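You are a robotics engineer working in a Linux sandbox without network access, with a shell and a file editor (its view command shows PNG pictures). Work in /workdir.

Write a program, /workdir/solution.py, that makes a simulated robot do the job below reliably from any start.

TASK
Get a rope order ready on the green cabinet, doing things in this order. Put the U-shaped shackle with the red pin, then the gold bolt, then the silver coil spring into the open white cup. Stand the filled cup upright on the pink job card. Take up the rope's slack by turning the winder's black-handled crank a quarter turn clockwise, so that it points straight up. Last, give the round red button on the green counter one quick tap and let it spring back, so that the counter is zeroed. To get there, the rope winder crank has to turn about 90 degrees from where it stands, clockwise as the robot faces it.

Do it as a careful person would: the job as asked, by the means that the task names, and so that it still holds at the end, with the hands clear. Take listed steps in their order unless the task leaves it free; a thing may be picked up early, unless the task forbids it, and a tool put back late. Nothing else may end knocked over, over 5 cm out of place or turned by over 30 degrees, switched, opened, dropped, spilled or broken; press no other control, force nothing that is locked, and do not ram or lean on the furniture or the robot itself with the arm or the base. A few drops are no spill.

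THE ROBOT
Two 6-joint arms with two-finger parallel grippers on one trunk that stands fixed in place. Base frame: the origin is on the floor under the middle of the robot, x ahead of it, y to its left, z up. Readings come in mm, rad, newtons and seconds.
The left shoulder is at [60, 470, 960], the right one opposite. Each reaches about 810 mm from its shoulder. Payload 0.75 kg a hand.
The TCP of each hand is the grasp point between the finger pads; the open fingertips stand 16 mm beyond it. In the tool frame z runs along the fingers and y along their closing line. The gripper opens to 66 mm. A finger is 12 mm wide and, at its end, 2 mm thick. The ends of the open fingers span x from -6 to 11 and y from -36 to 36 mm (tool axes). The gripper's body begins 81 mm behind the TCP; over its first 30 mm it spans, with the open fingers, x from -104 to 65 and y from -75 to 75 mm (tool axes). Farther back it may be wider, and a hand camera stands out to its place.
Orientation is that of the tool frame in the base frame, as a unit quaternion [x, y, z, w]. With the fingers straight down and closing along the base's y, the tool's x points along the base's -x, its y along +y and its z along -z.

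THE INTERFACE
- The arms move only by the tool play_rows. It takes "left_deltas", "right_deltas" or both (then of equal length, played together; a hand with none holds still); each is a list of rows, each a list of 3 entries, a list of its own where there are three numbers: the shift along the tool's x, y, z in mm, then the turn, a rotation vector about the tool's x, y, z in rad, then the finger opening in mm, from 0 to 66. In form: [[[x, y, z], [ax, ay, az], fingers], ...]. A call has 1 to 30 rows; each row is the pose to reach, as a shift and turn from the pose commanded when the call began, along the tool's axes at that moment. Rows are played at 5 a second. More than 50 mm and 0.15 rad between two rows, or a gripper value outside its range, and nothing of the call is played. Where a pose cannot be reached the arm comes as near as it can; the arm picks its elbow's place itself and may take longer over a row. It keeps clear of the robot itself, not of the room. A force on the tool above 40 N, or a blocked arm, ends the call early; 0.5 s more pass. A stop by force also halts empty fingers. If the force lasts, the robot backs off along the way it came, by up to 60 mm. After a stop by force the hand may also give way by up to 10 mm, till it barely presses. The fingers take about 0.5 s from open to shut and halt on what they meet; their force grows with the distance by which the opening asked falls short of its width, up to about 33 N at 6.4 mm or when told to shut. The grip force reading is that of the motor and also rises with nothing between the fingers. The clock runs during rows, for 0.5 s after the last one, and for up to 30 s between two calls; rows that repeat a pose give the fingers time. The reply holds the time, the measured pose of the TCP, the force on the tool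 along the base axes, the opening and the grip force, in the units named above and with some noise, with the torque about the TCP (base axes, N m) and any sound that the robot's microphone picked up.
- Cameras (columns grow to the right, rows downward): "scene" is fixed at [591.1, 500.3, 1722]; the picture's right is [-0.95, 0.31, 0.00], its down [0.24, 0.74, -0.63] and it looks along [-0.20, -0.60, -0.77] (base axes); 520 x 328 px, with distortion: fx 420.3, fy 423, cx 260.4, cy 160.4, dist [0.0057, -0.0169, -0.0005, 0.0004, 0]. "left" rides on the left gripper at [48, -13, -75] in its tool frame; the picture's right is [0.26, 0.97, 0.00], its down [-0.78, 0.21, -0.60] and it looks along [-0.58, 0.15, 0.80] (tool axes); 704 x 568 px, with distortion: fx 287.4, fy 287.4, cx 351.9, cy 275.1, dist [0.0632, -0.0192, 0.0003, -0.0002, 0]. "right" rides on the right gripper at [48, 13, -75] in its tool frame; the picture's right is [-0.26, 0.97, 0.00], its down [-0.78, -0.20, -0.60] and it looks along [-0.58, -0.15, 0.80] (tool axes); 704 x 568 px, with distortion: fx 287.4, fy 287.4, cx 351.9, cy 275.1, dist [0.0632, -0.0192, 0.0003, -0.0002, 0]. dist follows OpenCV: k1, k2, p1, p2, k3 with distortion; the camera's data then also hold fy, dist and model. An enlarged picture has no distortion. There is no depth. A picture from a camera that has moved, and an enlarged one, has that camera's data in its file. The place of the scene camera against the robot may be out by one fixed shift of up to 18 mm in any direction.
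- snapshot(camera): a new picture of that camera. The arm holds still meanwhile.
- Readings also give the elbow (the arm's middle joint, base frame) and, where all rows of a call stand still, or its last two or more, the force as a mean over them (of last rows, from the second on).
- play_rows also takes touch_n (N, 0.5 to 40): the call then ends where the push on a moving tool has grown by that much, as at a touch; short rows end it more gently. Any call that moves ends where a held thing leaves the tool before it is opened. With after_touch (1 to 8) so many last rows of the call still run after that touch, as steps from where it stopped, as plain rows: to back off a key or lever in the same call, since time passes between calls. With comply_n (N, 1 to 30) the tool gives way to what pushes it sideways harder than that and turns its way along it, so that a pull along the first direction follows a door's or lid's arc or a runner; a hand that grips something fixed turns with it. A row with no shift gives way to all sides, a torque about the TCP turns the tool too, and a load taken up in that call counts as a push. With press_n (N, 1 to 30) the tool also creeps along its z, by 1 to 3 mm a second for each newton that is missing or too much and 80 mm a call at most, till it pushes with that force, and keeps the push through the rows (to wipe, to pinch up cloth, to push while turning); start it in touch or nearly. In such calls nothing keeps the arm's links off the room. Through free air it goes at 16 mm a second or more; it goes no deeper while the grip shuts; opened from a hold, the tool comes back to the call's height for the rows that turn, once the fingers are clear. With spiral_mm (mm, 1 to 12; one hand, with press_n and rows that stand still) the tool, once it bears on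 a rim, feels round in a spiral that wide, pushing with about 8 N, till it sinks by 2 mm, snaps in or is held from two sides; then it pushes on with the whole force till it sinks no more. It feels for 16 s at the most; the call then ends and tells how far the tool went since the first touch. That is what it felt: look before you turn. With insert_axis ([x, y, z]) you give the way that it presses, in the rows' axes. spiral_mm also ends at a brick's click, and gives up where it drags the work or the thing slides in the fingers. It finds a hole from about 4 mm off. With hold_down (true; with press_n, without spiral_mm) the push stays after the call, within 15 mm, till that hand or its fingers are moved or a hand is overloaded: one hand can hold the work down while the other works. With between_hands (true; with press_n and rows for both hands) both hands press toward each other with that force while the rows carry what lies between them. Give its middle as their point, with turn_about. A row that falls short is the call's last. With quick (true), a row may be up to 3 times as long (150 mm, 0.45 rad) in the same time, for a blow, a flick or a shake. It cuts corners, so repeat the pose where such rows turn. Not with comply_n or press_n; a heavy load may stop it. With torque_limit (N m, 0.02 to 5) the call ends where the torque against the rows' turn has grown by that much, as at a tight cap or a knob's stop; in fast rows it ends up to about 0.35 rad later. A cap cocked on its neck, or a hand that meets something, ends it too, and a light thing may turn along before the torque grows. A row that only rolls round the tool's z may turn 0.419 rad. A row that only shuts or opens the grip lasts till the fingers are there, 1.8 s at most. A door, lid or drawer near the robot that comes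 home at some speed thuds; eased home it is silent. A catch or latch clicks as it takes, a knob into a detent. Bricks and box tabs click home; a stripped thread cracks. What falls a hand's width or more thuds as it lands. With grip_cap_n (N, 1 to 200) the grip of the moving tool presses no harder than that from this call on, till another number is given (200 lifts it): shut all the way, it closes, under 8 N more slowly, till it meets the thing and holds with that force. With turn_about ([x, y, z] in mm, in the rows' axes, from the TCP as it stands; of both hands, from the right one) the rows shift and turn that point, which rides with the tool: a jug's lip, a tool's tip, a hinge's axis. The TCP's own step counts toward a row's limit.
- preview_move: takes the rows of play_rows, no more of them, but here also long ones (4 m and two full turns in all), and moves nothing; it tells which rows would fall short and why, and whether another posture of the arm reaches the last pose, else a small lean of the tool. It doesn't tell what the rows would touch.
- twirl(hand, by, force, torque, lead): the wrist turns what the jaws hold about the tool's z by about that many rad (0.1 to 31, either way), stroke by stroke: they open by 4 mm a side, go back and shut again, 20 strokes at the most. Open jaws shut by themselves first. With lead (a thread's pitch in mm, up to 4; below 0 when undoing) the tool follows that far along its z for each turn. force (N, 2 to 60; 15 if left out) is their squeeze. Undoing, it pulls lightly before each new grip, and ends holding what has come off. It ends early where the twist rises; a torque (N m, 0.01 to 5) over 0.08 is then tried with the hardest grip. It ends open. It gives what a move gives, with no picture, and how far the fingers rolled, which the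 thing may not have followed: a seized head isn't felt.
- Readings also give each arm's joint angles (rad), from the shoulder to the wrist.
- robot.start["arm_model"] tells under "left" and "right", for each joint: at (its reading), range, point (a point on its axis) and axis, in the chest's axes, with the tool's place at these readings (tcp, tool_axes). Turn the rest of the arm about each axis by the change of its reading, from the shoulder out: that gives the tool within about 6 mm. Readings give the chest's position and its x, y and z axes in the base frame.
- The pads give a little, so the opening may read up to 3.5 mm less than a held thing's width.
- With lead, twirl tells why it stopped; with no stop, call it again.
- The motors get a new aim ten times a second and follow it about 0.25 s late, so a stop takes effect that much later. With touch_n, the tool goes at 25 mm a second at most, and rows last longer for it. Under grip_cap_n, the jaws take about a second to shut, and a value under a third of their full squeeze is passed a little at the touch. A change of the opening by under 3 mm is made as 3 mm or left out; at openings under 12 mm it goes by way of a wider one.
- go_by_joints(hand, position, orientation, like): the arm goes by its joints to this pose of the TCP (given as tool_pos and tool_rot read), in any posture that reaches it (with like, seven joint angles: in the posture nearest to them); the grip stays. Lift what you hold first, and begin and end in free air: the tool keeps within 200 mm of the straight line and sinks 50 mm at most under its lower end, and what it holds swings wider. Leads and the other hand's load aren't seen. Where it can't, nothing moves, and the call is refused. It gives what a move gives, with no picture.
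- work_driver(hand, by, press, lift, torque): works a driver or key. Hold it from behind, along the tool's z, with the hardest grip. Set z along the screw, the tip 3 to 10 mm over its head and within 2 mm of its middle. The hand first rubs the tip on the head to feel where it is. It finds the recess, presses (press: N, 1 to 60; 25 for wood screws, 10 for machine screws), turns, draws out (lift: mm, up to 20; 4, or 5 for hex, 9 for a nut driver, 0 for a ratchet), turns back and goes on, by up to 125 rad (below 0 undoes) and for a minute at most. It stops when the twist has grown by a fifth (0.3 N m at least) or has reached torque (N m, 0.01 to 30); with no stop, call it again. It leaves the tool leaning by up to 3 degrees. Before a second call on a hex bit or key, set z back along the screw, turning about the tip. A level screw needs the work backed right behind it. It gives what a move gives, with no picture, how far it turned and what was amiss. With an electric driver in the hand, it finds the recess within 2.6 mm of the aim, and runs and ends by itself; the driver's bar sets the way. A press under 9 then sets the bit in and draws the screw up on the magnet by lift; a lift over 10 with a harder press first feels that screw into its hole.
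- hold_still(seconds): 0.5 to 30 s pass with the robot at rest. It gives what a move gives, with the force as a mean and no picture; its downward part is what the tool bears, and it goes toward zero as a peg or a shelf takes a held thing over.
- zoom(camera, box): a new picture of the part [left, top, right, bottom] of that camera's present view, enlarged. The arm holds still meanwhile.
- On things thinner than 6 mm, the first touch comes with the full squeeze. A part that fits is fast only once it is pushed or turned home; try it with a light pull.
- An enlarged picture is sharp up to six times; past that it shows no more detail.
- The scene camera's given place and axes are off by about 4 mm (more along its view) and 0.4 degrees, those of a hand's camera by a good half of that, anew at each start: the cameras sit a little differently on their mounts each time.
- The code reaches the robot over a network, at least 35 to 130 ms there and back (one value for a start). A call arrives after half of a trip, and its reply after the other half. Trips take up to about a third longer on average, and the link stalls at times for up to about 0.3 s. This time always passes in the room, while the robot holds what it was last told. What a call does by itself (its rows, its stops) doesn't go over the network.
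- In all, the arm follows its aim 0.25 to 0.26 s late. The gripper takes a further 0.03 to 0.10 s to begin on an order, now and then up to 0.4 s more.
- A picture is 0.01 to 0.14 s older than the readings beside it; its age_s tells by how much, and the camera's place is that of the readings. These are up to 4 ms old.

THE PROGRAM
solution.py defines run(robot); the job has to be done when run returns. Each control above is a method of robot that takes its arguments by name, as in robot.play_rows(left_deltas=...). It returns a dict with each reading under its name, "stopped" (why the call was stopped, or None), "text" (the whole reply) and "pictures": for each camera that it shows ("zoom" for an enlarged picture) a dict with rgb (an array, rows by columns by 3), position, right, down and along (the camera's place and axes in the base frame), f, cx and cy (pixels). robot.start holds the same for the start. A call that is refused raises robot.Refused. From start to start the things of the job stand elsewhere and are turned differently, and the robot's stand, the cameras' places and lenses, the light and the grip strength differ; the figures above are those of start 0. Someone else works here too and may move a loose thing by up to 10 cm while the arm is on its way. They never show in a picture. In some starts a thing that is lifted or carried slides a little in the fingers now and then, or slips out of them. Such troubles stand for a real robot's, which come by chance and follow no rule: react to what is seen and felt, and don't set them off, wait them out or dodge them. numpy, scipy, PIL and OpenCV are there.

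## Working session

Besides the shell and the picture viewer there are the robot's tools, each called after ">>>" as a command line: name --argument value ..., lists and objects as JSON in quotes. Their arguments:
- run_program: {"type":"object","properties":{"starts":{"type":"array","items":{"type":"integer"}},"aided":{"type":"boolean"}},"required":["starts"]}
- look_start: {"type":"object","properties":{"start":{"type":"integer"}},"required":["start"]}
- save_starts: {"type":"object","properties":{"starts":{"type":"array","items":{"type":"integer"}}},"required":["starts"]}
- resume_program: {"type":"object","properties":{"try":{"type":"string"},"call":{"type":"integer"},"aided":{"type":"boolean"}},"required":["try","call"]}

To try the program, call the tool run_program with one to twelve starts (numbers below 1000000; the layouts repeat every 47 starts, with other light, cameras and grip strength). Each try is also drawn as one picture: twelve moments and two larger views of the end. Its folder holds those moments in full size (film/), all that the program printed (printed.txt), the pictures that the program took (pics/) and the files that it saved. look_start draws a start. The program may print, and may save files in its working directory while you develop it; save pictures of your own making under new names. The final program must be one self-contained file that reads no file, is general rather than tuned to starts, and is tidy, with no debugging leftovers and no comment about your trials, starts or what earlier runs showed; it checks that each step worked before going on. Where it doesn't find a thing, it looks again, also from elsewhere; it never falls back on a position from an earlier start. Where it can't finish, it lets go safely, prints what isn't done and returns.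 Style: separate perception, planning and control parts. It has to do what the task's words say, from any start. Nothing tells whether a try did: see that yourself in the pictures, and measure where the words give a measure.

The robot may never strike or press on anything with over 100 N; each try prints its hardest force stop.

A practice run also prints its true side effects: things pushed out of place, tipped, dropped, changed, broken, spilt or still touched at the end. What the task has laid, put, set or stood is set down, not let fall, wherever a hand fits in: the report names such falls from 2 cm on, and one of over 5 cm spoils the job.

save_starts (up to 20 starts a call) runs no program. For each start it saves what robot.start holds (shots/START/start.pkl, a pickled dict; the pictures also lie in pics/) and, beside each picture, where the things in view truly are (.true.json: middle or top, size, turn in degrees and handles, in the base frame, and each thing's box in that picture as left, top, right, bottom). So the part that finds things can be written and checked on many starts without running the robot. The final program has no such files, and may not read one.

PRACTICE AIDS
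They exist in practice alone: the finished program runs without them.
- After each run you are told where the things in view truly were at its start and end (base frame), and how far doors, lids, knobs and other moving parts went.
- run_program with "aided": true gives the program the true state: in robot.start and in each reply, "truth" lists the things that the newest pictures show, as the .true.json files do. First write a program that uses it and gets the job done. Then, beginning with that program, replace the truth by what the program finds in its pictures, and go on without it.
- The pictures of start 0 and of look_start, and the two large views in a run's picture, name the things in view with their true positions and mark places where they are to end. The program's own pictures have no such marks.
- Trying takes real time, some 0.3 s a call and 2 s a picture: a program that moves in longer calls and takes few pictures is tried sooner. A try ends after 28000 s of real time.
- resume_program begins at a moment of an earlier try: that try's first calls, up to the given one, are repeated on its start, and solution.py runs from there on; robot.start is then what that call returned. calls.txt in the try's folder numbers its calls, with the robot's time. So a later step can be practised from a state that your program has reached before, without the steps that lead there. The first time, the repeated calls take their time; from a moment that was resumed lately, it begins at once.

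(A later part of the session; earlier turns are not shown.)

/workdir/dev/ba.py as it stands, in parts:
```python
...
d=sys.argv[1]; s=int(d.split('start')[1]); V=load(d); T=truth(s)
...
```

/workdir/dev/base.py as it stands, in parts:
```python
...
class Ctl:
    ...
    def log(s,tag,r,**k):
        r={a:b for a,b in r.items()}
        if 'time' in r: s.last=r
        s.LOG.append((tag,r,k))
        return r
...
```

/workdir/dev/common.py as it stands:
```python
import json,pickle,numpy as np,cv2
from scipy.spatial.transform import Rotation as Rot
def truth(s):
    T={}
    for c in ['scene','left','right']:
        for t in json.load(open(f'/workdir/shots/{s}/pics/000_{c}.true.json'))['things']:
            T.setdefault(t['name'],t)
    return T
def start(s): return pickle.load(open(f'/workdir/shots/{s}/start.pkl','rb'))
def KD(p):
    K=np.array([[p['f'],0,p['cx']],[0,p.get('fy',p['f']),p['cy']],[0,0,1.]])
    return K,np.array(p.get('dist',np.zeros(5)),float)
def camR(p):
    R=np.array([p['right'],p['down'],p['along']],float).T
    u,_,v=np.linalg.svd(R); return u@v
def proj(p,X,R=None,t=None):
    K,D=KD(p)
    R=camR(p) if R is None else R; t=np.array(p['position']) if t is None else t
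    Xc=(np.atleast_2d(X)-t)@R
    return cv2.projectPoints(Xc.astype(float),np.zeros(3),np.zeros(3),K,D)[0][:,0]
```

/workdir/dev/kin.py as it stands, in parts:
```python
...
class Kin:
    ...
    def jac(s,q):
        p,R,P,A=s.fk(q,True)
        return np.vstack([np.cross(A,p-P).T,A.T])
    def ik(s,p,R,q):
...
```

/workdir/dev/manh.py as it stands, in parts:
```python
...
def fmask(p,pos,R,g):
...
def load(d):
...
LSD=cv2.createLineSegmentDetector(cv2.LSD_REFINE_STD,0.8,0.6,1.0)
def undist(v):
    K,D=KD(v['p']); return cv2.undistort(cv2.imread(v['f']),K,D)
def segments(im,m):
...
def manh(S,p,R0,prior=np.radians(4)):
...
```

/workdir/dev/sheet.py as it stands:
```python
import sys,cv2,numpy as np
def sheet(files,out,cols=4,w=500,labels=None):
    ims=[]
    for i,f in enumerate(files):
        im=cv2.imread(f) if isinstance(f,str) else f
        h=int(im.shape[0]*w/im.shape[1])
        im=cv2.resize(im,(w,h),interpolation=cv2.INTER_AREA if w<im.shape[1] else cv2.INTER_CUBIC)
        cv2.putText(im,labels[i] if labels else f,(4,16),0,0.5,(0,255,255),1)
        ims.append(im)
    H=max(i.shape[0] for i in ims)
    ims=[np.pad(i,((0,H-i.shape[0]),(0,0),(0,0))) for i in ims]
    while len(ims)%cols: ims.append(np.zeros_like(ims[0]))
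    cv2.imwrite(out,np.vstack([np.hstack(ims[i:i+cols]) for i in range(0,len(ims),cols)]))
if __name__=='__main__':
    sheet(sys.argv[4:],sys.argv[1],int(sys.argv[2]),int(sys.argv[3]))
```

```bash
cd /workdir/dev; for s in 3 6; do python3 ba.py ../runs/005_start$s > ba_$s.txt; head -14 ba_$s.txt | grep -v "^right"; done; cat > fitm.py <<'E'
from common import *
from kin import *
import sys
np.set_printoptions(precision=2,suppress=True,linewidth=170)
for s in (0,3,6):
    V,P=pickle.load(open(f'ba_{s}.pkl','rb')); d=start(s)
    for h in ('right','left'):
        k=Kin(d['arm_model'][h],np.array([0,0,960.]))
        W=[v for v in V if v['h']==h and v['nobs']>25]
        A=[];b=[];Ap=[];bp=[]
        for v in W:
            E=v['Rt']@camR(v['p']).T; tcp=v['ct']+E@(v['pos']-v['p']['position'])
            Jm=k.jac(v['q']); A.append(np.c_[Jm[3:],v['R']]); b.append(Rot.from_matrix(E).as_rotvec()); bp.append(tcp-v['pos']); Ap.append(np.c_[Jm[:3],np.zeros((3,3))])
        A=np.vstack(A);b=np.hstack(b);Ap=np.vstack(Ap);bp=np.hstack(bp)
        pr=np.diag(1/np.radians([2]*6+[.3]*3))
        x=np.linalg.lstsq(np.vstack([A/np.radians(.2),pr]),np.r_[b/np.radians(.2),np.zeros(9)],rcond=None)[0]
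        print(s,h,'rot err mean',np.degrees(b.reshape(-1,3).mean(0)),'sd',np.degrees(b.reshape(-1,3).std(0)),'\n   fit',np.degrees(x),'res',np.degrees((A@x-b).reshape(-1,3).std(0)),'\n   pos err mean',bp.reshape(-1,3).mean(0),'sd',bp.reshape(-1,3).std(0))
        x=np.linalg.lstsq(np.vstack([np.c_[A/np.radians(.2),np.zeros((len(A),6))],np.c_[Ap,np.tile(np.eye(3),(len(W),1)),np.vstack([v['R'] for v in W])],np.c_[pr,np.zeros((9,6))],np.c_[np.zeros((6,9)),np.eye(6)/3]]),np.r_[b/np.radians(.2),bp,np.zeros(15)],rcond=None)[0]
        print('   joint fit',np.degrees(x[:9]),x[9:],'res',np.degrees((A@x[:9]-b).reshape(-1,3).std(0)),(np.c_[Ap,np.tile(np.eye(3),(len(W),1)),np.vstack([v['R'] for v in W])]@x-bp).reshape(-1,3).std(0))
E
python3 fitm.py
```

```text
points 592 obs 2517 per view [ 86  29  56  57  74  60  34  47  50  55  84  31  38  70 115  15  25  24  88  61  82  55  37  71  59  64  42 142  88  45  14  61  39  75 151 107  92  33  63  98]
median px 0.299167541942547
table z hist [ 1  0  0  2  1  4  2  3 10 35 23 39 19 11 13  8  6  3 10  8  6  2  5  4  2  1  4  6]
card 3 [4.96 1.88]
card 10 [ 1.93 -0.16]
card 38 [-2.47  9.49]
points 666 obs 3158 per view [ 51  31  48 105 111  20  74  93  96  46 104  90 105  95 143  65 111 105  99 142 146  80  82 132  50 139  75  44  40  76  53  37  46  64  56  68  72  58  40  66]
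median px 0.2999192637824566
table z hist [ 1  0  3  1  1  2  0  1  4  8 10 30 44 29 47 18 11  6 10  5  6 13  9  9 10  8  2  1]
card 11 [-1.45 -1.95]
card 14 [-1.46 -2.19]
0 right rot err mean [ 0.16 -0.33  2.63] sd [0.66 0.41 0.39] 
   fit [-0.18  0.06  0.06  0.9  -0.46 -3.03  0.13  0.11 -0.07] res [0.12 0.17 0.09] 
   pos err mean [-0.22  0.46  0.08] sd [1.48 1.06 1.1 ]
   joint fit [-0.29  0.03  0.11  0.92 -0.47 -3.14  0.12  0.11 -0.07] [-1.34 -2.71  0.94  0.08  2.53  0.88] res [0.12 0.17 0.09] [0.57 0.64 0.72]
0 left rot err mean [-0.05 -1.06 -0.3 ] sd [0.17 0.17 0.2 ] 
   fit [ 0.16 -0.02 -0.02 -0.84 -0.47  0.15 -0.15 -0.19 -0.  ] res [0.11 0.11 0.11] 
   pos err mean [-0.47 -1.43  0.91] sd [1.08 1.44 1.54]
   joint fit [ 0.17  0.39 -0.44 -0.79 -0.46  0.14 -0.17 -0.22 -0.  ] [-3.81  1.24 -1.24 -1.63  1.49 -0.13] res [0.1  0.11 0.11] [0.38 0.63 0.6 ]
3 right rot err mean [ 0.15 -0.64  1.22] sd [0.32 0.26 0.15] 
   fit [-0.11  0.16  0.16  0.04 -0.79 -1.35 -0.09 -0.24 -0.03] res [0.15 0.16 0.11] 
   pos err mean [ 2.53  2.81 -0.41] sd [3.13 2.72 1.24]
   joint fit [-0.04 -0.14  0.88  0.02 -1.21 -1.29 -0.09 -0.23 -0.03] [4.05 0.64 3.22 2.57 4.16 0.01] res [0.15 0.16 0.11] [0.9  1.15 0.9 ]
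3 left rot err mean [-4.11 -1.26 -1.35] sd [0.29 1.16 1.24] 
   fit [ 0.17  0.07  0.07  0.65 -4.73  0.44 -0.01 -0.18 -0.01] res [0.05 0.07 0.07] 
   pos err mean [-8.31 -5.35  3.12] sd [5.46 1.19 2.9 ]
   joint fit [ 0.27 -0.29  0.44  0.59 -4.71  0.55 -0.02 -0.17 -0.01] [-8.78  7.71 -1.73 -0.37  1.47 -1.76] res [0.06 0.08 0.06] [0.41 0.81 0.61]
6 right rot err mean [ 1.74 -1.22  3.03] sd [0.57 0.63 0.49] 
   fit [-0.36 -0.3  -0.3   1.65 -1.63 -3.66 -0.01  0.11 -0.08] res [0.08 0.11 0.08] 
   pos err mean [-1.15 -0.77  3.19] sd [1.61 1.75 1.79]
   joint fit [-0.45 -0.07 -0.51  1.67 -1.64 -3.74 -0.03  0.11 -0.08] [-5.67 -4.63 -4.44 -1.51 -2.48 -2.1 ] res [0.08 0.11 0.08] [0.45 0.54 0.71]
6 left rot err mean [1.87 0.68 1.98] sd [0.58 0.73 0.37] 
   fit [ 0.3   0.32  0.32 -1.55  1.97  2.28  0.    0.15 -0.05] res [0.07 0.07 0.05] 
   pos err mean [ 7.1   2.74 -6.59] sd [1.99 1.09 2.69]
   joint fit [ 0.36 -0.09  0.66 -1.48  2.07  2.27 -0.02  0.1  -0.05] [10.21 -6.36 -1.64  0.82  0.69 -0.25] res [0.07 0.07 0.06] [0.47 0.62 0.52]
```

```bash
cd /workdir/dev; cat > lag.py <<'E'
from common import *
from kin import *
np.set_printoptions(precision=2,suppress=True,linewidth=170)
for s in (0,3,6):
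    L=pickle.load(open(f'../runs/005_start{s}/log.pkl','rb')); d=start(s)
    for h in ('right','left'):
        k=Kin(d['arm_model'][h],np.array([0,0,960.])); pp=np.array(d[h+'_tool_pos']);Rp=Rot.from_quat(d[h+'_tool_rot']).as_matrix(); A=[];B=[];Pe=[]
        for t,r,kk in L:
            if t!='move' or kk['h']!=h: continue
            q=np.array(r[h+'_joint angles'])[J]; qc,e=k.ik(kk['p'],kk['R'],q)
            w=Rot.from_matrix(Rp.T@kk['R']).as_rotvec(); qb,_=k.ik(pp+0.9*(kk['p']-pp),Rp@Rot.from_rotvec(0.9*w).as_matrix(),qc)
            A.append(qc-qb);B.append(q-qc); pp=kk['p'];Rp=kk['R'];Pe.append(np.array(r[h+'_tool_pos'])-pp)
            if s==0 and h=='right': print(np.degrees(qc-qb),np.degrees(q-qc),np.array(r[h+'_tool_pos'])-pp,r[h+'_wrist_force'])
        A=np.array(A);B=np.degrees(np.array(B))
        print(s,h,'pos err mean',np.mean(Pe,0),'sd',np.std(Pe,0))
        for j in range(6):
            a=np.degrees(A[:,j]); print('   j',j,'fwd %.2f +- %.2f'%(B[a>0.3,j].mean(),B[a>.3,j].std()),'back %.2f +- %.2f'%(B[a<-.3,j].mean(),B[a<-.3,j].std()))
E
python3 lag.py 2>/dev/null; cat > st_err.py <<'E'
from manh import *
from kin import *
np.set_printoptions(precision=1,suppress=True,linewidth=170)
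for s in range(0,60,2):
    d=start(s); h='right'; p=d['pictures'][h]; v=dict(p=p,f=f'/workdir/shots/{s}/pics/000_{h}.png'); pos=np.array(d[h+'_tool_pos']);R=Rot.from_quat(d[h+'_tool_rot']).as_matrix()
    im=undist(v); E,H,k=manh(segments(im,fmask(p,pos,R,66)),p,camR(p)); Rc=E.as_matrix()@camR(p); c=pos+E.apply(p['position']-pos)
    th=[t for t in json.load(open(f'/workdir/shots/{s}/pics/000_right.true.json'))['things'] if 'box' in t and t['name'] in ['shackle','hex bolt','coil spring','index card']]
    K,D=KD(p); o=[]
    for t in th:
        b=t['box']; u=cv2.undistortPoints(np.array([[[(b[0]+b[2])/2,(b[1]+b[3])/2]]],float),K,D)[0,0]; r=Rc@np.r_[u,1]; X=c+r*(t['centre'][2]-c[2])/r[2]; o.append(t['centre']-X)
    print(s,np.degrees(E.as_rotvec()),np.median(o,0)[:2] if o else None,len(o))
E
python3 st_err.py
```

```text
[ -1.96   2.86  -1.7    2.74  -2.02 -14.08] [ 0.15 -0.31  0.24 -0.03  0.35  0.4 ] [-2.34 -0.5   0.62] [-17.0, -11.2, -6.7]
[-0.79 -0.67  0.27 -0.14  0.16 11.41] [-0.06  1.61 -0.45  0.5   0.13 -0.2 ] [  3.27   2.89 -10.85] [15.3, 7.0, 2.4]
[ 0.05 -0.15 -0.27 -0.71  2.54 -0.02] [-0.28  1.39  0.66  0.67 -0.25 -0.04] [  1.92   1.5  -12.63] [-0.3, -0.6, -9.5]
[ -0.83   0.03   3.42   5.77  -6.61 -12.41] [ 0.05  1.2  -0.19  0.5   0.01 -0.44] [ 0.64  2.2  -7.4 ] [13.5, 9.5, 1.4]
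[-1.61  0.49 -0.92  0.22  2.1   0.4 ] [-0.21 -0.38  0.75  0.72 -0.44 -0.92] [-2.08 -0.29 -1.07] [-13.4, -2.7, -5.0]
[-0.39  1.02 -1.7   0.66  2.5   9.  ] [ 0.13 -0.48  0.51  0.26 -0.3  -0.49] [-2.13  1.01  0.74] [-14.5, -3.7, -5.8]
[ 0.84  4.33 -7.72  1.32  2.5  -4.57] [-0.32 -0.96  1.7   0.24 -0.93 -0.21] [-1.14 -3.04 -0.15] [-22.8, -13.9, -11.4]
[-0.15 -2.09  2.79 -1.3  -0.13 -5.03] [-0.2   1.44 -0.54  0.34  0.11  0.07] [ 3.35  1.33 -8.48] [16.7, 8.3, 3.3]
[ 1.33  0.25 -0.55 -0.76 -0.45 11.33] [-0.31 -0.01 -0.12  0.36  0.57 -0.23] [-0.51 -2.43 -0.47] [-9.7, -8.2, -5.9]
[-0.89 -0.41  0.73  0.64 -0.5  -7.04] [ 0.09  1.57 -0.55  0.28  0.08  0.19] [ 2.92  3.52 -9.57] [16.8, 10.7, 6.3]
[  0.26   6.28 -10.08  -0.04   6.06   1.23] [-0.25  0.86 -2.17  0.29  1.37 -0.46] [ 1.73 -0.3   2.84] [-27.6, -20.6, -10.9]
[-2.66 -2.84  2.01  0.75 -0.74 -2.88] [-0.18  2.08 -1.11  0.45  0.73 -0.13] [ 4.98  2.25 -8.66] [18.3, 6.4, 8.7]
[ 2.71  0.48  1.73 -1.45 -4.54  9.24] [-0.18  0.92 -1.25  0.32  0.93 -0.43] [ 2.85  2.   -0.65] [10.1, 6.8, 4.4]
[-0.57  0.95 -2.78 -2.75  3.51 -8.24] [-0.11 -0.71  0.7   0.62 -0.4   0.15] [-2.51  0.81  0.9 ] [-17.2, -5.9, -11.7]
[-0.51 -0.34  0.62  0.37  0.22  9.61] [-0.06  1.36 -0.19  0.47 -0.29 -0.35] [ 3.62  2.38 -7.86] [17.6, 6.6, 6.1]
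[ -1.34   0.47  -0.05   2.16  -2.87 -11.87] [-0.17 -0.5   0.04  0.51 -0.23 -0.1 ] [-0.48  0.55  3.77] [-0.4, 1.3, 4.3]
[ 0.97 -0.55  0.46  1.33  1.47  5.37] [-0.37  1.41 -0.35  0.26 -0.25 -0.32] [ 5.02  1.2  -7.56] [17.6, 9.1, 5.8]
[-0.9   2.04 -1.97  0.04  0.05  2.83] [-0.18 -0.58  0.6   0.63  0.14 -0.72] [-3.31 -0.66  1.08] [-20.9, -5.9, -6.8]
[  2.13   0.25  -1.56  -0.27   1.46 -12.62] [-0.14  1.14  0.11  0.29 -0.08  0.25] [ 1.97  1.15 -9.17] [-7.4, -5.9, -10.2]
[ 0.1  -3.05  4.02 -3.55 -5.03 14.33] [-0.35  0.91 -0.01  1.09 -0.21 -0.69] [ 2.16  1.02 -4.87] [13.5, 3.5, 5.1]
[ 1.87  4.06 -6.67 -1.7   5.56 -4.48] [-0.44 -0.29  0.08  0.43  0.18 -0.15] [ 0.11 -2.43  1.41] [-17.2, -11.2, -11.4]
[-0.67 -0.43  2.47  1.11 -3.56  0.63] [ 0.02  1.62 -0.8   0.3   0.65 -0.3 ] [ 1.75  2.51 -8.38] [17.2, 9.6, 3.3]
[-0.83 -0.16 -0.62 -0.21  0.44  5.48] [-0.16  1.37  0.85  0.75 -0.15 -0.49] [ -0.49   0.79 -15.71] [-0.4, 1.2, -9.1]
[ 3.21 -0.54  0.48 -2.49 -0.52 -1.24] [-0.25  1.21 -0.8   0.38  0.39 -0.24] [ 3.39  2.   -4.44] [10.0, 11.0, 6.5]
[-1.5   2.73 -1.63 -2.14 -0.72  2.14] [-0.01 -0.68  0.89  0.9  -0.19 -0.57] [-4.77 -0.2  -0.39] [-13.0, -6.5, -2.5]
[-0.46  3.03 -5.43  0.87  6.68 -0.9 ] [ 0.11 -0.36  0.27  0.37 -0.04  0.1 ] [-1.79  1.41  1.3 ] [-23.8, -9.0, -10.0]
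[-0.86 -4.06  1.06  0.12  2.52 -1.89] [-0.57  0.89 -0.25  0.49 -0.61 -0.41] [ 5.4  1.3 -2.3] [11.8, 5.5, 8.8]
0 right pos err mean [ 0.87  0.81 -4.  ] sd [2.72 1.6  5.23]
   j 0 fwd -0.29 +- 0.10 back -0.07 +- 0.17
   j 1 fwd -0.29 +- 0.56 back 1.41 +- 0.33
   j 2 fwd -0.55 +- 0.38 back 0.34 +- 0.85
   j 3 fwd 0.33 +- 0.15 back 0.57 +- 0.26
   j 4 fwd -0.16 +- 0.53 back 0.28 +- 0.39
   j 5 fwd -0.47 +- 0.20 back -0.04 +- 0.25
0 left pos err mean [-0.07  0.23 -2.24] sd [1.24 2.08 5.94]
   j 0 fwd -0.10 +- 0.11 back -0.09 +- 0.41
   j 1 fwd -0.84 +- 0.12 back 0.85 +- 0.28
   j 2 fwd -0.25 +- 0.28 back 0.66 +- 0.25
   j 3 fwd -0.01 +- 0.29 back 0.68 +- 0.64
   j 4 fwd -0.20 +- 0.21 back 0.27 +- 0.27
   j 5 fwd -0.28 +- 0.50 back -0.06 +- 0.46
3 right pos err mean [-0.14  0.45 -3.71] sd [2.53 1.77 4.69]
   j 0 fwd -0.14 +- 0.28 back -0.06 +- 0.16
   j 1 fwd -0.43 +- 0.21 back 1.25 +- 0.40
   j 2 fwd -0.42 +- 0.36 back 0.55 +- 0.36
   j 3 fwd 0.37 +- 0.26 back 0.42 +- 0.09
   j 4 fwd -0.06 +- 0.23 back 0.33 +- 0.24
   j 5 fwd -0.46 +- 0.25 back 0.04 +- 0.34
3 left pos err mean [-0.19  1.42 -0.7 ] sd [1.94 2.12 5.95]
   j 0 fwd -0.29 +- 0.14 back -0.11 +- 0.39
   j 1 fwd -0.78 +- 0.18 back 0.93 +- 0.22
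   j 2 fwd -0.28 +- 0.07 back 0.64 +- 0.31
   j 3 fwd -0.04 +- 0.22 back 0.38 +- 0.12
   j 4 fwd -0.13 +- 0.26 back 0.13 +- 0.09
   j 5 fwd -0.20 +- 0.26 back 0.00 +- 0.31
6 right pos err mean [ 0.27 -0.45 -1.85] sd [1.52 1.89 5.93]
   j 0 fwd -0.27 +- 0.09 back -0.21 +- 0.32
   j 1 fwd -0.60 +- 0.55 back 0.97 +- 0.37
   j 2 fwd -0.18 +- 0.21 back 0.70 +- 0.25
   j 3 fwd 0.25 +- 0.31 back 0.61 +- 0.28
   j 4 fwd -0.32 +- 0.18 back 0.21 +- 0.12
   j 5 fwd -0.57 +- 0.30 back 0.15 +- 0.29
6 left pos err mean [-0.55  0.39 -0.31] sd [1.25 1.57 3.32]
   j 0 fwd 0.08 +- 0.25 back 0.12 +- 0.20
   j 1 fwd -0.64 +- 0.21 back 0.52 +- 0.23
   j 2 fwd -0.18 +- 0.15 back 0.55 +- 0.17
   j 3 fwd -0.21 +- 0.19 back -0.18 +- 0.94
   j 4 fwd -0.11 +- 0.10 back 0.34 +- 0.05
   j 5 fwd 0.18 +- 0.83 back 0.30 +- 0.25
0 [0.4 0.3 3.2] [-1.7  2.5] 4
2 [-0.4  1.3 -1.7] [ 2.1 -6.7] 4
4 [ 3.5  1.3 -1.9] [-4.1 -0.7] 3
6 [2.7 0.7 4.1] [3.3 4.2] 4
8 [0.3 0.8 4.4] [ 0.7 -5. ] 4
10 [-0.  -4.2  2.2] [6. 8.] 4
12 [2.8 1.3 3. ] [-3.4 -6.7] 2
14 [-0.8 -3.1 -1.8] [ 2.9 -2.8] 2
16 [0.5 0.8 2.1] [ 1.2 -2.4] 3
18 [ 2.2  0.2 -2. ] [-2.4  0.8] 4
20 [2.1 1.2 2.5] [-3.6 -4.6] 4
22 [0.1 3.5 2. ] [ 3.5 -6.9] 4
24 [-1.  -0.8  0.7] [4.6 0.3] 4
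26 [-1.  -1.4 -0.5] [ 5.9 -0.6] 4
28 [1.3 3.5 2.4] [ 1.3 -1.2] 4
30 [-5.3 -0.3 -3. ] [-8.3 -1.5] 2
32 [ 1.6  1.2 -1.8] [-4.6  1.3] 3
34 [-3.  -0.1  1. ] [ 6.4 -9.1] 3
36 [3.7 1.  1.9] [ 8.1 -2.5] 2
38 [1.  0.8 1.9] [ 2.5 -0.9] 4
40 [ 2.8 -2.1  1.4] None 0
42 [ 2.9  2.4 -1.4] [ 2.5 -1.6] 4
44 [1.7 1.  1. ] [ 5.3 -4.9] 4
46 [-0.3  2.1 -0.6] [ 19.8 -38.9] 2
48 [1.1 0.1 0.5] [-4.1  1.8] 4
50 [ 0.6 -0.2  1.5] [ 0.3 -7.6] 4
52 [ 1.1 -2.   0.2] [-2.8  5.7] 3
54 [1.9 0.9 0.4] [-7.5  2.2] 4
56 [ 1.7 -1.5  0.4] [-10.1   3.7] 4
58 [-2.1 -1.8  1.7] [ 1.8 -1.1] 4
```

```bash
cd /workdir/dev; cat > ortho.py <<'E'
from manh import *
import sys
V,P=pickle.load(open('ba_0.pkl','rb')); pv=np.array([520,10,0.]); sh=np.array([-0.1,2.3,-1.3])
def ortho(X,views):
    st=[]
    for v in views:
        im=undist(v); m=fmask(v['p'],v['pos'],v['R'],v['g']); m[:14]=m[-14:]=255;m[:,:20]=m[:,-20:]=255
        Y=(X+pv-(v['ct']+sh))@v['Rt']; z=np.maximum(Y[...,2],1); u=(Y[...,0]/z*v['p']['f']+v['p']['cx']).astype(np.float32); w=(Y[...,1]/z*v['p']['f']+v['p']['cy']).astype(np.float32)
        o=cv2.remap(im,u,w,cv2.INTER_LINEAR).astype(np.float16); b=cv2.remap(m,u,w,cv2.INTER_NEAREST,borderValue=255)>0; o[b|(Y[...,2]<20)]=np.nan; st.append(o)
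    st=np.array(st); return np.concatenate([np.nan_to_num(np.nanmedian(c.astype(np.float32),0)) for c in np.array_split(st,8,1)]).astype(np.uint8)
def grid(o,A,B,s):
    for i,a in enumerate(A):
        if abs(a/50-round(a/50))<1e-6: cv2.line(o,(i,0),(i,o.shape[0]),(0,255,255),1); cv2.putText(o,'%d'%a,(i+2,12),0,0.4,(0,0,255),1)
    for i,b in enumerate(B):
        if abs(b/50-round(b/50))<1e-6: cv2.line(o,(0,i),(o.shape[1],i),(0,255,255),1); cv2.putText(o,'%d'%b,(0,i-2),0,0.4,(0,0,255),1)
    return o
V=[v for v in V if v['nobs']>30]
A=np.arange(400,-500,-0.625);B=np.arange(300,-250,-0.625); a,b=np.meshgrid(A,B)
o=ortho(np.dstack([b,a,0*a+880]),V[::2]); cv2.imwrite('../view/a.png',grid(o,A,B,2))
A=np.arange(400,-150,-0.625);B=np.arange(1350,850,-0.625); a,b=np.meshgrid(A,B)
cv2.imwrite('../view/b.png',np.hstack([grid(ortho(np.dstack([0*a+x,a,b]),[v for v in V if v['h']=='left']),A,B,2) for x in (-3,60)]))
E
python3 ortho.py 2>/dev/null
```

```text
(no output)
```

View /workdir/view/a.png

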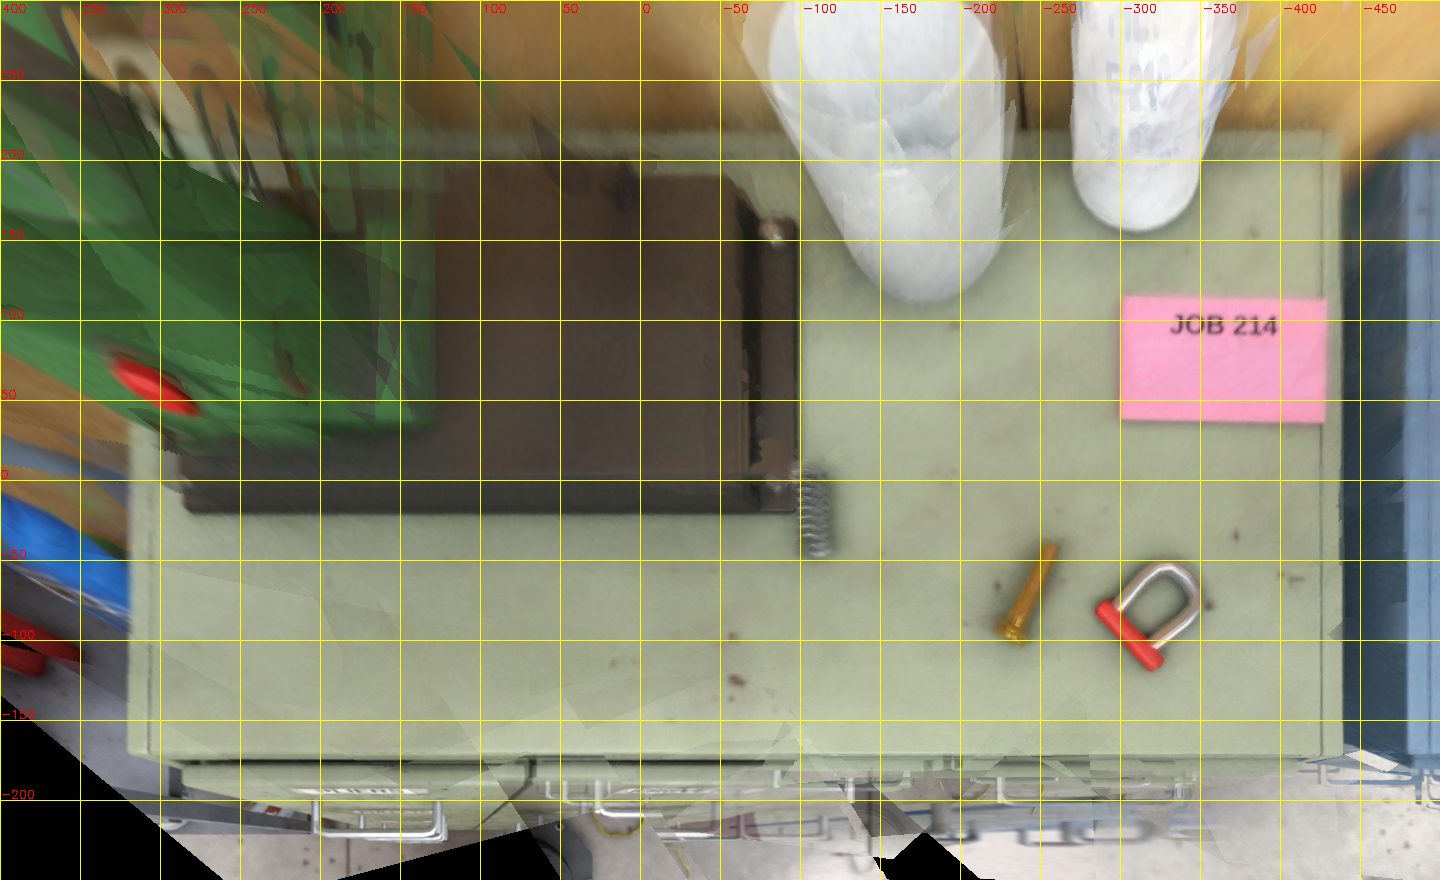

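View /workdir/view/b.png

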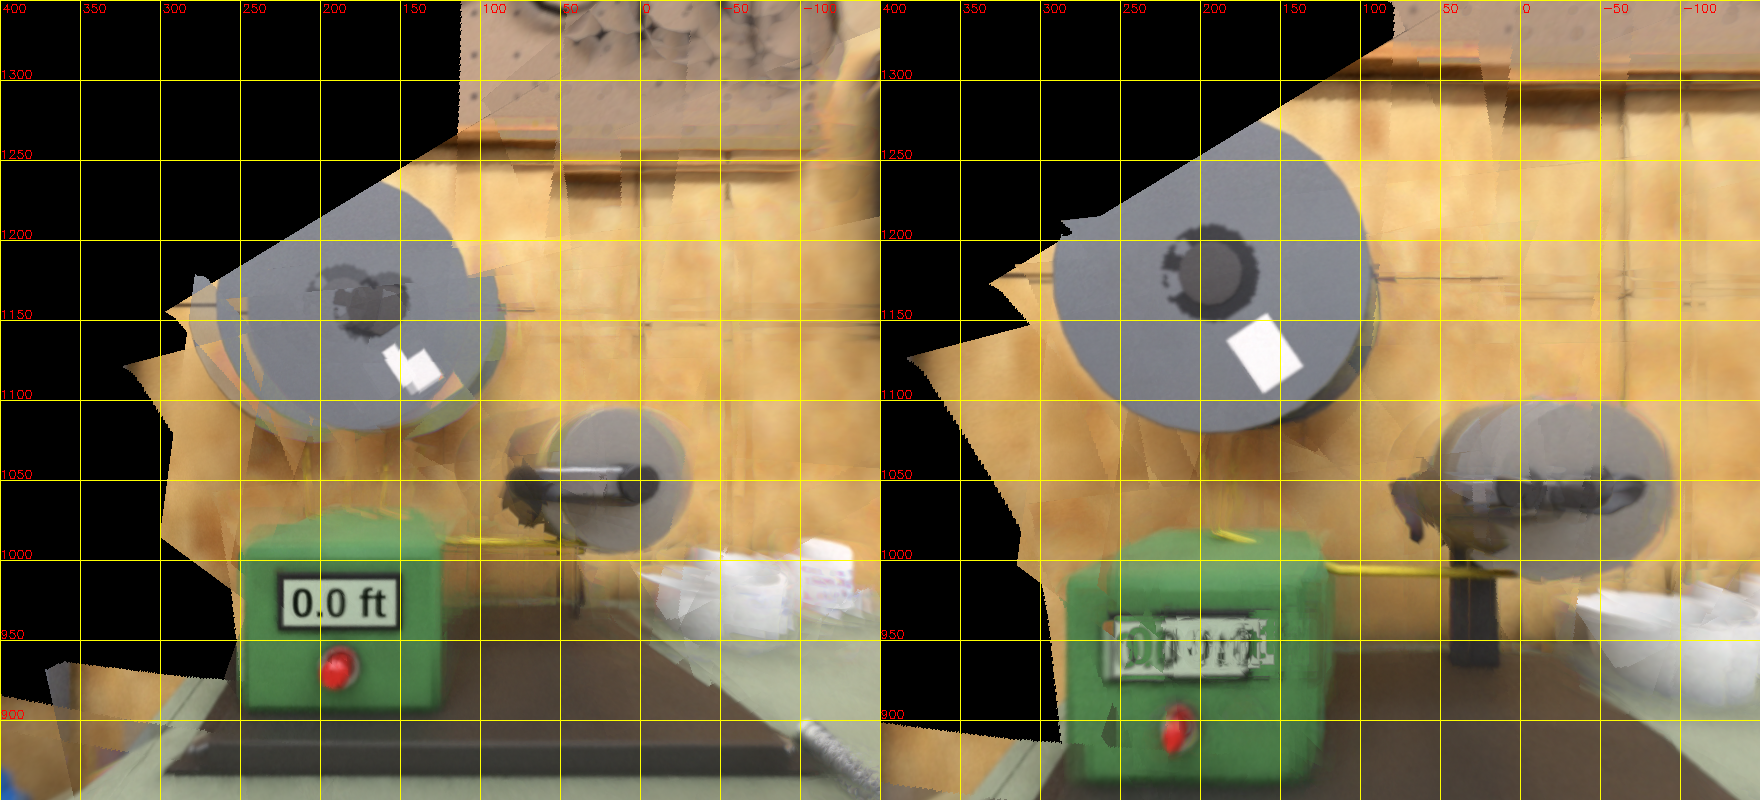

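```bash
cd /workdir/dev; cat > hough.py <<'E'
from manh import *
np.set_printoptions(precision=1,suppress=True,linewidth=170)
SEG={0:[],1:[],2:[]}
for s,sh in ((0,[-0.1,2.3,-1.3]),(6,[1.45,2.05,-0.3])):
    V,P=pickle.load(open(f'ba_{s}.pkl','rb')); pv=np.array(truth(s)['rope winder crank']['pivot'])*[1,1,0]
    for n,v in enumerate(V):
        if v['nobs']<30: continue
        im=undist(v); S=segments(im,fmask(v['p'],v['pos'],v['R'],v['g'])); E,H,k=manh(S,v['p'],v['Rt'],np.radians(1)); p=v['p']; c=v['ct']+sh-pv
        for a,kk in zip(S,k):
            if kk<0: continue
            r=np.c_[(a.reshape(2,2)-[p['cx'],p['cy']])/p['f'],[1,1]]@v['Rt'].T
            SEG[kk].append((c,r,np.linalg.norm(a[:2]-a[2:]),s*100+n))
lim={0:(-260,300),1:(-700,480),2:(820,1420)}
for k in range(3):
    o=[i for i in range(3) if i!=k]; A=np.arange(*lim[o[0]],1.);B=np.arange(*lim[o[1]],1.); G=np.dstack(np.meshgrid(A,B,indexing='ij')).astype(np.float32)
    S=SEG[k]; alive=np.ones(len(S),bool)
    C=np.array([s[0] for s in S]); Rr=np.array([s[1] for s in S]); Ln=np.array([s[2] for s in S]); U=Rr/np.linalg.norm(Rr,axis=2,keepdims=True); D=U.sum(1)[:,o]; D/=np.linalg.norm(D,axis=1)[:,None]
    # polarity from LSD direction
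    pol=np.sign(np.cross(Rr[:,0],Rr[:,1])[:,o[0]]*-D[:,1]+np.cross(Rr[:,0],Rr[:,1])[:,o[1]]*D[:,0])
    def votes(i):
        m=np.zeros(G.shape[:2],np.float32); a=C[i,o]+60*D[i]-[A[0],B[0]]; b=a+900*D[i]
        cv2.line(m,(int(a[1]*16),int(a[0]*16)),(int(b[1]*16),int(b[0]*16)),float(np.sqrt(Ln[i])),2,8,4); return m
    for pl in (1,-1):
        idx=np.where(pol==pl)[0]; acc=np.zeros(G.shape[:2],np.float32)
        for i in idx: acc+=votes(i)
        for it in range(11):
            g=cv2.GaussianBlur(acc,(0,0),1); g=g-cv2.GaussianBlur(acc,(0,0),7); x=G[np.unravel_index(g.argmax(),g.shape)].astype(float)
            for _ in range(3):
                N=np.c_[-D[:,1],D[:,0]]; e=((x-C[:,o])*N).sum(1); t=((x-C[:,o])*D).sum(1); inl=(np.abs(e)<2)&(t>50)&alive&(pol==pl)
                if inl.sum()<3: break
                W=N[inl]; x=x-np.linalg.solve(W.T@W+0.02*np.eye(2),W.T@e[inl])
            if inl.sum()<3: break
            ext=C[inl,k][:,None]+Rr[inl][:,:,k]*t[inl][:,None]/(Rr[inl][:,:,o]*D[inl][:,None]).sum(2)
            print('xyz'[k],pl,dict(zip(['xyz'[i] for i in o],x.round(1).tolist())),'n',inl.sum(),'len',int(Ln[inl].sum()),'sd',(0.8/np.sqrt(np.linalg.eigvalsh(W.T@W)[0])).round(1),'extent',np.percentile(ext,[3,97]))
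            for i in np.where(inl)[0]: acc-=votes(i)
            alive&=~inl
E
python3 hough.py 2>/dev/null
```

```text
x 1 {'y': -481.4, 'z': 876.2} n 95 len 6149 sd 0.3 extent [-170.   215.5]
x 1 {'y': -427.5, 'z': 878.4} n 67 len 6528 sd 0.5 extent [-169.7  212. ]
x 1 {'y': -495.4, 'z': 878.4} n 47 len 5345 sd 0.9 extent [-169.4  201.2]
x 1 {'y': -103.9, 'z': 878.1} n 38 len 3022 sd 0.2 extent [-25.6 199.9]
x 1 {'y': 315.1, 'z': 876.8} n 28 len 2134 sd 0.7 extent [-180.   125.1]
x 1 {'y': -99.5, 'z': 878.9} n 22 len 1595 sd 0.4 extent [-128.5  164.1]
x 1 {'y': -76.8, 'z': 876.3} n 33 len 1469 sd 0.8 extent [-21.8 164.9]
x 1 {'y': -563.3, 'z': 948.0} n 18 len 1313 sd 1.1 extent [-129.2  169.2]
x 1 {'y': 299.7, 'z': 876.8} n 13 len 1807 sd 1.3 extent [-166.   224.5]
x 1 {'y': -0.2, 'z': 1095.9} n 16 len 622 sd 1.2 extent [-171.6  332. ]
x 1 {'y': 311.7, 'z': 873.7} n 11 len 724 sd 2.2 extent [-167.3   43.8]
x -1 {'y': -440.2, 'z': 877.0} n 75 len 8752 sd 0.3 extent [-168.3  215.4]
x -1 {'y': -425.7, 'z': 876.2} n 71 len 6489 sd 0.6 extent [-169.4  207.3]
x -1 {'y': -494.8, 'z': 875.2} n 57 len 4924 sd 0.8 extent [-169.8  211.6]
x -1 {'y': -75.6, 'z': 890.4} n 31 len 2096 sd 0.6 extent [-200.6  162.6]
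x -1 {'y': -99.1, 'z': 878.8} n 31 len 1767 sd 0.3 extent [-42.7 140.2]
x -1 {'y': 301.6, 'z': 878.7} n 14 len 1949 sd 1.4 extent [-168.3  109.7]
x -1 {'y': -79.7, 'z': 898.9} n 25 len 1003 sd 0.4 extent [-22.1 150.2]
x -1 {'y': -560.7, 'z': 952.4} n 22 len 1212 sd 0.9 extent [ -0.8 158.9]
x -1 {'y': -97.6, 'z': 882.7} n 16 len 817 sd 0.9 extent [-183.7  128.7]
x -1 {'y': 124.4, 'z': 902.6} n 20 len 674 sd 0.4 extent [-205.5  278.8]
x -1 {'y': -561.2, 'z': 871.8} n 17 len 749 sd 0.8 extent [  3.4 230.8]
y 1 {'x': -21.1, 'z': 879.2} n 153 len 9643 sd 0.3 extent [-102.1  267.1]
y 1 {'x': -17.8, 'z': 898.8} n 81 len 8696 sd 0.4 extent [-569.1  235.6]
y 1 {'x': 218.7, 'z': 878.1} n 104 len 4296 sd 0.6 extent [-429.1  223.9]
y 1 {'x': -181.3, 'z': 857.9} n 113 len 5533 sd 0.5 extent [-396.3  252. ]
y 1 {'x': -171.3, 'z': 858.4} n 74 len 7690 sd 0.5 extent [-497.3  296.4]
y 1 {'x': -166.3, 'z': 878.6} n 58 len 3841 sd 0.7 extent [-413.8  245.8]
y 1 {'x': 229.3, 'z': 1220.7} n 35 len 2249 sd 2.1 extent [-415.7  692.5]
y 1 {'x': -3.5, 'z': 954.1} n 38 len 1873 sd 0.6 extent [-834.9  224. ]
y 1 {'x': -174.7, 'z': 873.6} n 35 len 2168 sd 0.7 extent [-545.2  149.7]
y 1 {'x': -185.2, 'z': 850.8} n 47 len 1317 sd 0.6 extent [-353.9  231. ]
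y 1 {'x': -5.7, 'z': 987.8} n 26 len 1716 sd 1.2 extent [-235.9  222.9]
y -1 {'x': -19.2, 'z': 896.0} n 65 len 9832 sd 0.4 extent [-107.9  252.9]
y -1 {'x': -171.4, 'z': 875.8} n 66 len 10274 sd 0.3 extent [-712.7  297.3]
y -1 {'x': 158.7, 'z': 897.2} n 81 len 3888 sd 0.7 extent [-82.6 182.9]
y -1 {'x': -186.8, 'z': 864.7} n 100 len 5524 sd 0.4 extent [-418.3  251.8]
y -1 {'x': 226.9, 'z': 1225.3} n 41 len 2570 sd 2.1 extent [-485.4  803.4]
y -1 {'x': -168.1, 'z': 876.7} n 29 len 3432 sd 0.6 extent [-441.1  307.5]
y -1 {'x': -0.4, 'z': 906.1} n 36 len 1929 sd 1.2 extent [119.7 246.3]
y -1 {'x': 226.7, 'z': 882.9} n 42 len 1384 sd 1.0 extent [-554.1  232.1]
y -1 {'x': -183.4, 'z': 858.3} n 33 len 1827 sd 0.9 extent [-420.2  171.9]
y -1 {'x': -1.3, 'z': 1000.9} n 38 len 1490 sd 1.1 extent [-345.4  238.8]
y -1 {'x': -4.3, 'z': 959.3} n 23 len 1368 sd 1.3 extent [-151.9  222.6]
z 1 {'x': 228.9, 'y': -242.9} n 53 len 7450 sd 0.3 extent [ 871.7 1713.5]
z 1 {'x': 226.3, 'y': -647.1} n 19 len 1661 sd 1.3 extent [-936.  1633.1]
z 1 {'x': 229.5, 'y': 159.1} n 27 len 1352 sd 0.5 extent [ 873.9 1386.2]
z 1 {'x': 145.2, 'y': -26.2} n 26 len 1389 sd 0.3 extent [ 895.8 1074.9]
z 1 {'x': 134.4, 'y': -18.1} n 20 len 920 sd 0.4 extent [ 898.8 1171.2]
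z 1 {'x': 130.8, 'y': -317.7} n 18 len 633 sd 0.8 extent [ 869.7 1664.9]
z 1 {'x': 69.5, 'y': -530.4} n 14 len 742 sd 2.9 extent [ 354.3 1535.9]
z 1 {'x': 153.2, 'y': -14.0} n 12 len 666 sd 1.6 extent [ 902.6 1038.4]
z 1 {'x': -185.5, 'y': -497.1} n 17 len 496 sd 0.7 extent [465.8 858.8]
z 1 {'x': 222.6, 'y': 166.2} n 14 len 582 sd 0.5 extent [ 937.  1377.4]
z 1 {'x': -1.8, 'y': 148.1} n 14 len 529 sd 0.4 extent [ 941.1 1107.1]
z -1 {'x': 234.1, 'y': -237.1} n 52 len 6273 sd 0.2 extent [ 869.7 1358.2]
z -1 {'x': 235.1, 'y': -649.1} n 48 len 1575 sd 0.8 extent [ 902.6 1756.5]
z -1 {'x': 1.2, 'y': 125.1} n 35 len 1521 sd 0.3 extent [ 906.4 1116.5]
z -1 {'x': 226.9, 'y': 163.9} n 35 len 1581 sd 0.4 extent [ 874.2 1382.8]
z -1 {'x': 4.4, 'y': 118.7} n 25 len 1278 sd 0.3 extent [ 903.  1227.2]
z -1 {'x': 232.1, 'y': -239.6} n 14 len 1446 sd 0.9 extent [ 886.9 1411.3]
z -1 {'x': 137.5, 'y': 24.2} n 25 len 1145 sd 0.3 extent [892.4 999.4]
z -1 {'x': 164.3, 'y': -555.4} n 17 len 542 sd 1.1 extent [894.7 953. ]
z -1 {'x': 187.7, 'y': -347.2} n 12 len 581 sd 1.5 extent [868.4 951.3]
z -1 {'x': 109.6, 'y': -387.8} n 15 len 516 sd 0.7 extent [ 880.7 1014.5]
z -1 {'x': -186.3, 'y': -415.0} n 13 len 533 sd 3.0 extent [479.1 931.7]
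```

```bash
cd /workdir/dev; cat > lag2.py <<'E'
from common import *
from kin import *
np.set_printoptions(precision=2,suppress=True,linewidth=170)
for s in (0,3,6):
    L=pickle.load(open(f'../runs/005_start{s}/log.pkl','rb')); d=start(s)
    for h in ('right','left'):
        k=Kin(d['arm_model'][h],np.array([0,0,960.])); pp=np.array(d[h+'_tool_pos']);Rp=Rot.from_quat(d[h+'_tool_rot']).as_matrix(); A=[];B=[];Tq=[]
        for t,r,kk in L:
            if t!='move' or kk['h']!=h: continue
            q=np.array(r[h+'_joint angles'])[J]; qc,e=k.ik(kk['p'],kk['R'],q)
            w=Rot.from_matrix(Rp.T@kk['R']).as_rotvec(); qb,_=k.ik(pp+0.9*(kk['p']-pp),Rp@Rot.from_rotvec(0.9*w).as_matrix(),qc)
            A.append(qc-qb);B.append(qc-q); pp=kk['p'];Rp=kk['R']
            Jm=k.jac(q); Tq.append(Jm[:3].T@np.array(r[h+'_wrist_force'])/1000+Jm[3:].T@np.array(r[h+'_wrist_torque']))
        A=np.degrees(np.array(A));B=np.degrees(np.array(B));Tq=np.array(Tq)
        print(s,h)
        for j in range(6):
            c=np.polyfit(Tq[:,j],B[:,j],1); a=A[:,j]
            print('   j',j,'deg/Nm %.2f off %.2f res %.2f'%(*c,np.std(np.polyval(c,Tq[:,j])-B[:,j])),'tau fwd %.2f +- %.2f'%(Tq[a>0.5,j].mean(),Tq[a>.5,j].std()),'back %.2f +- %.2f'%(Tq[a<-.5,j].mean(),Tq[a<-.5,j].std()))
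E
python3 lag2.py 2>/dev/null
```

```text
0 right
   j 0 deg/Nm -0.01 off 0.16 res 0.18 tau fwd 0.06 +- 0.33 back 0.20 +- 0.40
   j 1 deg/Nm 0.19 off -0.78 res 0.87 tau fwd 2.32 +- 0.93 back -0.30 +- 0.36
   j 2 deg/Nm -0.08 off 0.09 res 0.66 tau fwd -5.09 +- 0.57 back 5.74 +- 1.25
   j 3 deg/Nm -0.52 off -0.44 res 0.21 tau fwd -0.00 +- 0.17 back 0.12 +- 0.17
   j 4 deg/Nm 0.00 off -0.05 res 0.49 tau fwd 2.11 +- 3.23 back -1.37 +- 2.77
   j 5 deg/Nm -1.62 off 0.25 res 0.30 tau fwd -0.01 +- 0.05 back 0.02 +- 0.04
0 left
   j 0 deg/Nm -0.03 off 0.08 res 0.29 tau fwd -0.74 +- 1.23 back 0.74 +- 0.63
   j 1 deg/Nm 0.10 off -0.28 res 0.87 tau fwd 1.10 +- 1.82 back 0.20 +- 0.41
   j 2 deg/Nm -0.09 off -0.15 res 0.29 tau fwd -4.25 +- 0.60 back 5.54 +- 0.98
   j 3 deg/Nm 0.29 off -0.23 res 0.53 tau fwd -0.03 +- 0.35 back -0.27 +- 0.19
   j 4 deg/Nm 0.06 off -0.04 res 0.27 tau fwd 2.10 +- 2.74 back -2.17 +- 1.04
   j 5 deg/Nm 1.51 off 0.17 res 0.48 tau fwd -0.02 +- 0.06 back 0.03 +- 0.08
3 right
   j 0 deg/Nm -0.06 off 0.10 res 0.21 tau fwd -0.28 +- 0.24 back 0.31 +- 0.17
   j 1 deg/Nm 0.37 off -0.87 res 0.69 tau fwd 2.32 +- 0.89 back -0.10 +- 1.06
   j 2 deg/Nm -0.09 off -0.03 res 0.35 tau fwd -4.92 +- 0.74 back 5.86 +- 1.21
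   j 3 deg/Nm -0.68 off -0.35 res 0.20 tau fwd -0.06 +- 0.16 back 0.23 +- 0.10
   j 4 deg/Nm 0.02 off -0.06 res 0.28 tau fwd 1.51 +- 3.35 back -1.07 +- 2.76
   j 5 deg/Nm -4.28 off 0.10 res 0.32 tau fwd -0.05 +- 0.03 back 0.00 +- 0.05
3 left
   j 0 deg/Nm 0.01 off 0.14 res 0.28 tau fwd 0.41 +- 1.03 back 0.19 +- 0.07
   j 1 deg/Nm -0.02 off 0.19 res 0.88 tau fwd 1.08 +- 1.15 back -0.06 +- 0.16
   j 2 deg/Nm -0.10 off -0.12 res 0.24 tau fwd -4.08 +- 0.72 back 5.40 +- 0.61
   j 3 deg/Nm 0.26 off -0.18 res 0.26 tau fwd 0.15 +- 0.08 back -0.18 +- 0.46
   j 4 deg/Nm 0.01 off 0.03 res 0.24 tau fwd 1.93 +- 2.51 back 0.73 +- 2.63
   j 5 deg/Nm 0.27 off 0.10 res 0.30 tau fwd 0.02 +- 0.04 back 0.02 +- 0.04
6 right
   j 0 deg/Nm -0.17 off 0.22 res 0.22 tau fwd -0.10 +- 0.56 back 0.07 +- 0.56
   j 1 deg/Nm 0.28 off -0.37 res 0.81 tau fwd 2.02 +- 1.55 back -0.38 +- 0.59
   j 2 deg/Nm -0.08 off -0.24 res 0.20 tau fwd -5.15 +- 1.01 back 6.04 +- 1.13
   j 3 deg/Nm -1.41 off -0.38 res 0.27 tau fwd 0.04 +- 0.15 back -0.01 +- 0.16
   j 4 deg/Nm 0.04 off 0.11 res 0.24 tau fwd 2.47 +- 3.03 back -3.53 +- 0.77
   j 5 deg/Nm -3.93 off 0.18 res 0.40 tau fwd -0.01 +- 0.06 back 0.03 +- 0.04
6 left
   j 0 deg/Nm 0.03 off -0.11 res 0.21 tau fwd -0.66 +- 0.75 back 0.49 +- 0.33
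   j 1 deg/Nm -0.14 off 0.13 res 0.58 tau fwd -0.19 +- 1.31 back 0.33 +- 0.97
   j 2 deg/Nm -0.10 off -0.16 res 0.16 tau fwd -3.43 +- 0.40 back 3.57 +- 0.93
   j 3 deg/Nm -0.14 off 0.15 res 0.62 tau fwd 0.17 +- 0.17 back -0.16 +- 0.52
   j 4 deg/Nm 0.03 off -0.00 res 0.19 tau fwd 0.72 +- 1.52 back -1.32 +- 0.63
   j 5 deg/Nm -3.04 off -0.22 res 0.62 tau fwd -0.02 +- 0.08 back -0.01 +- 0.06
```

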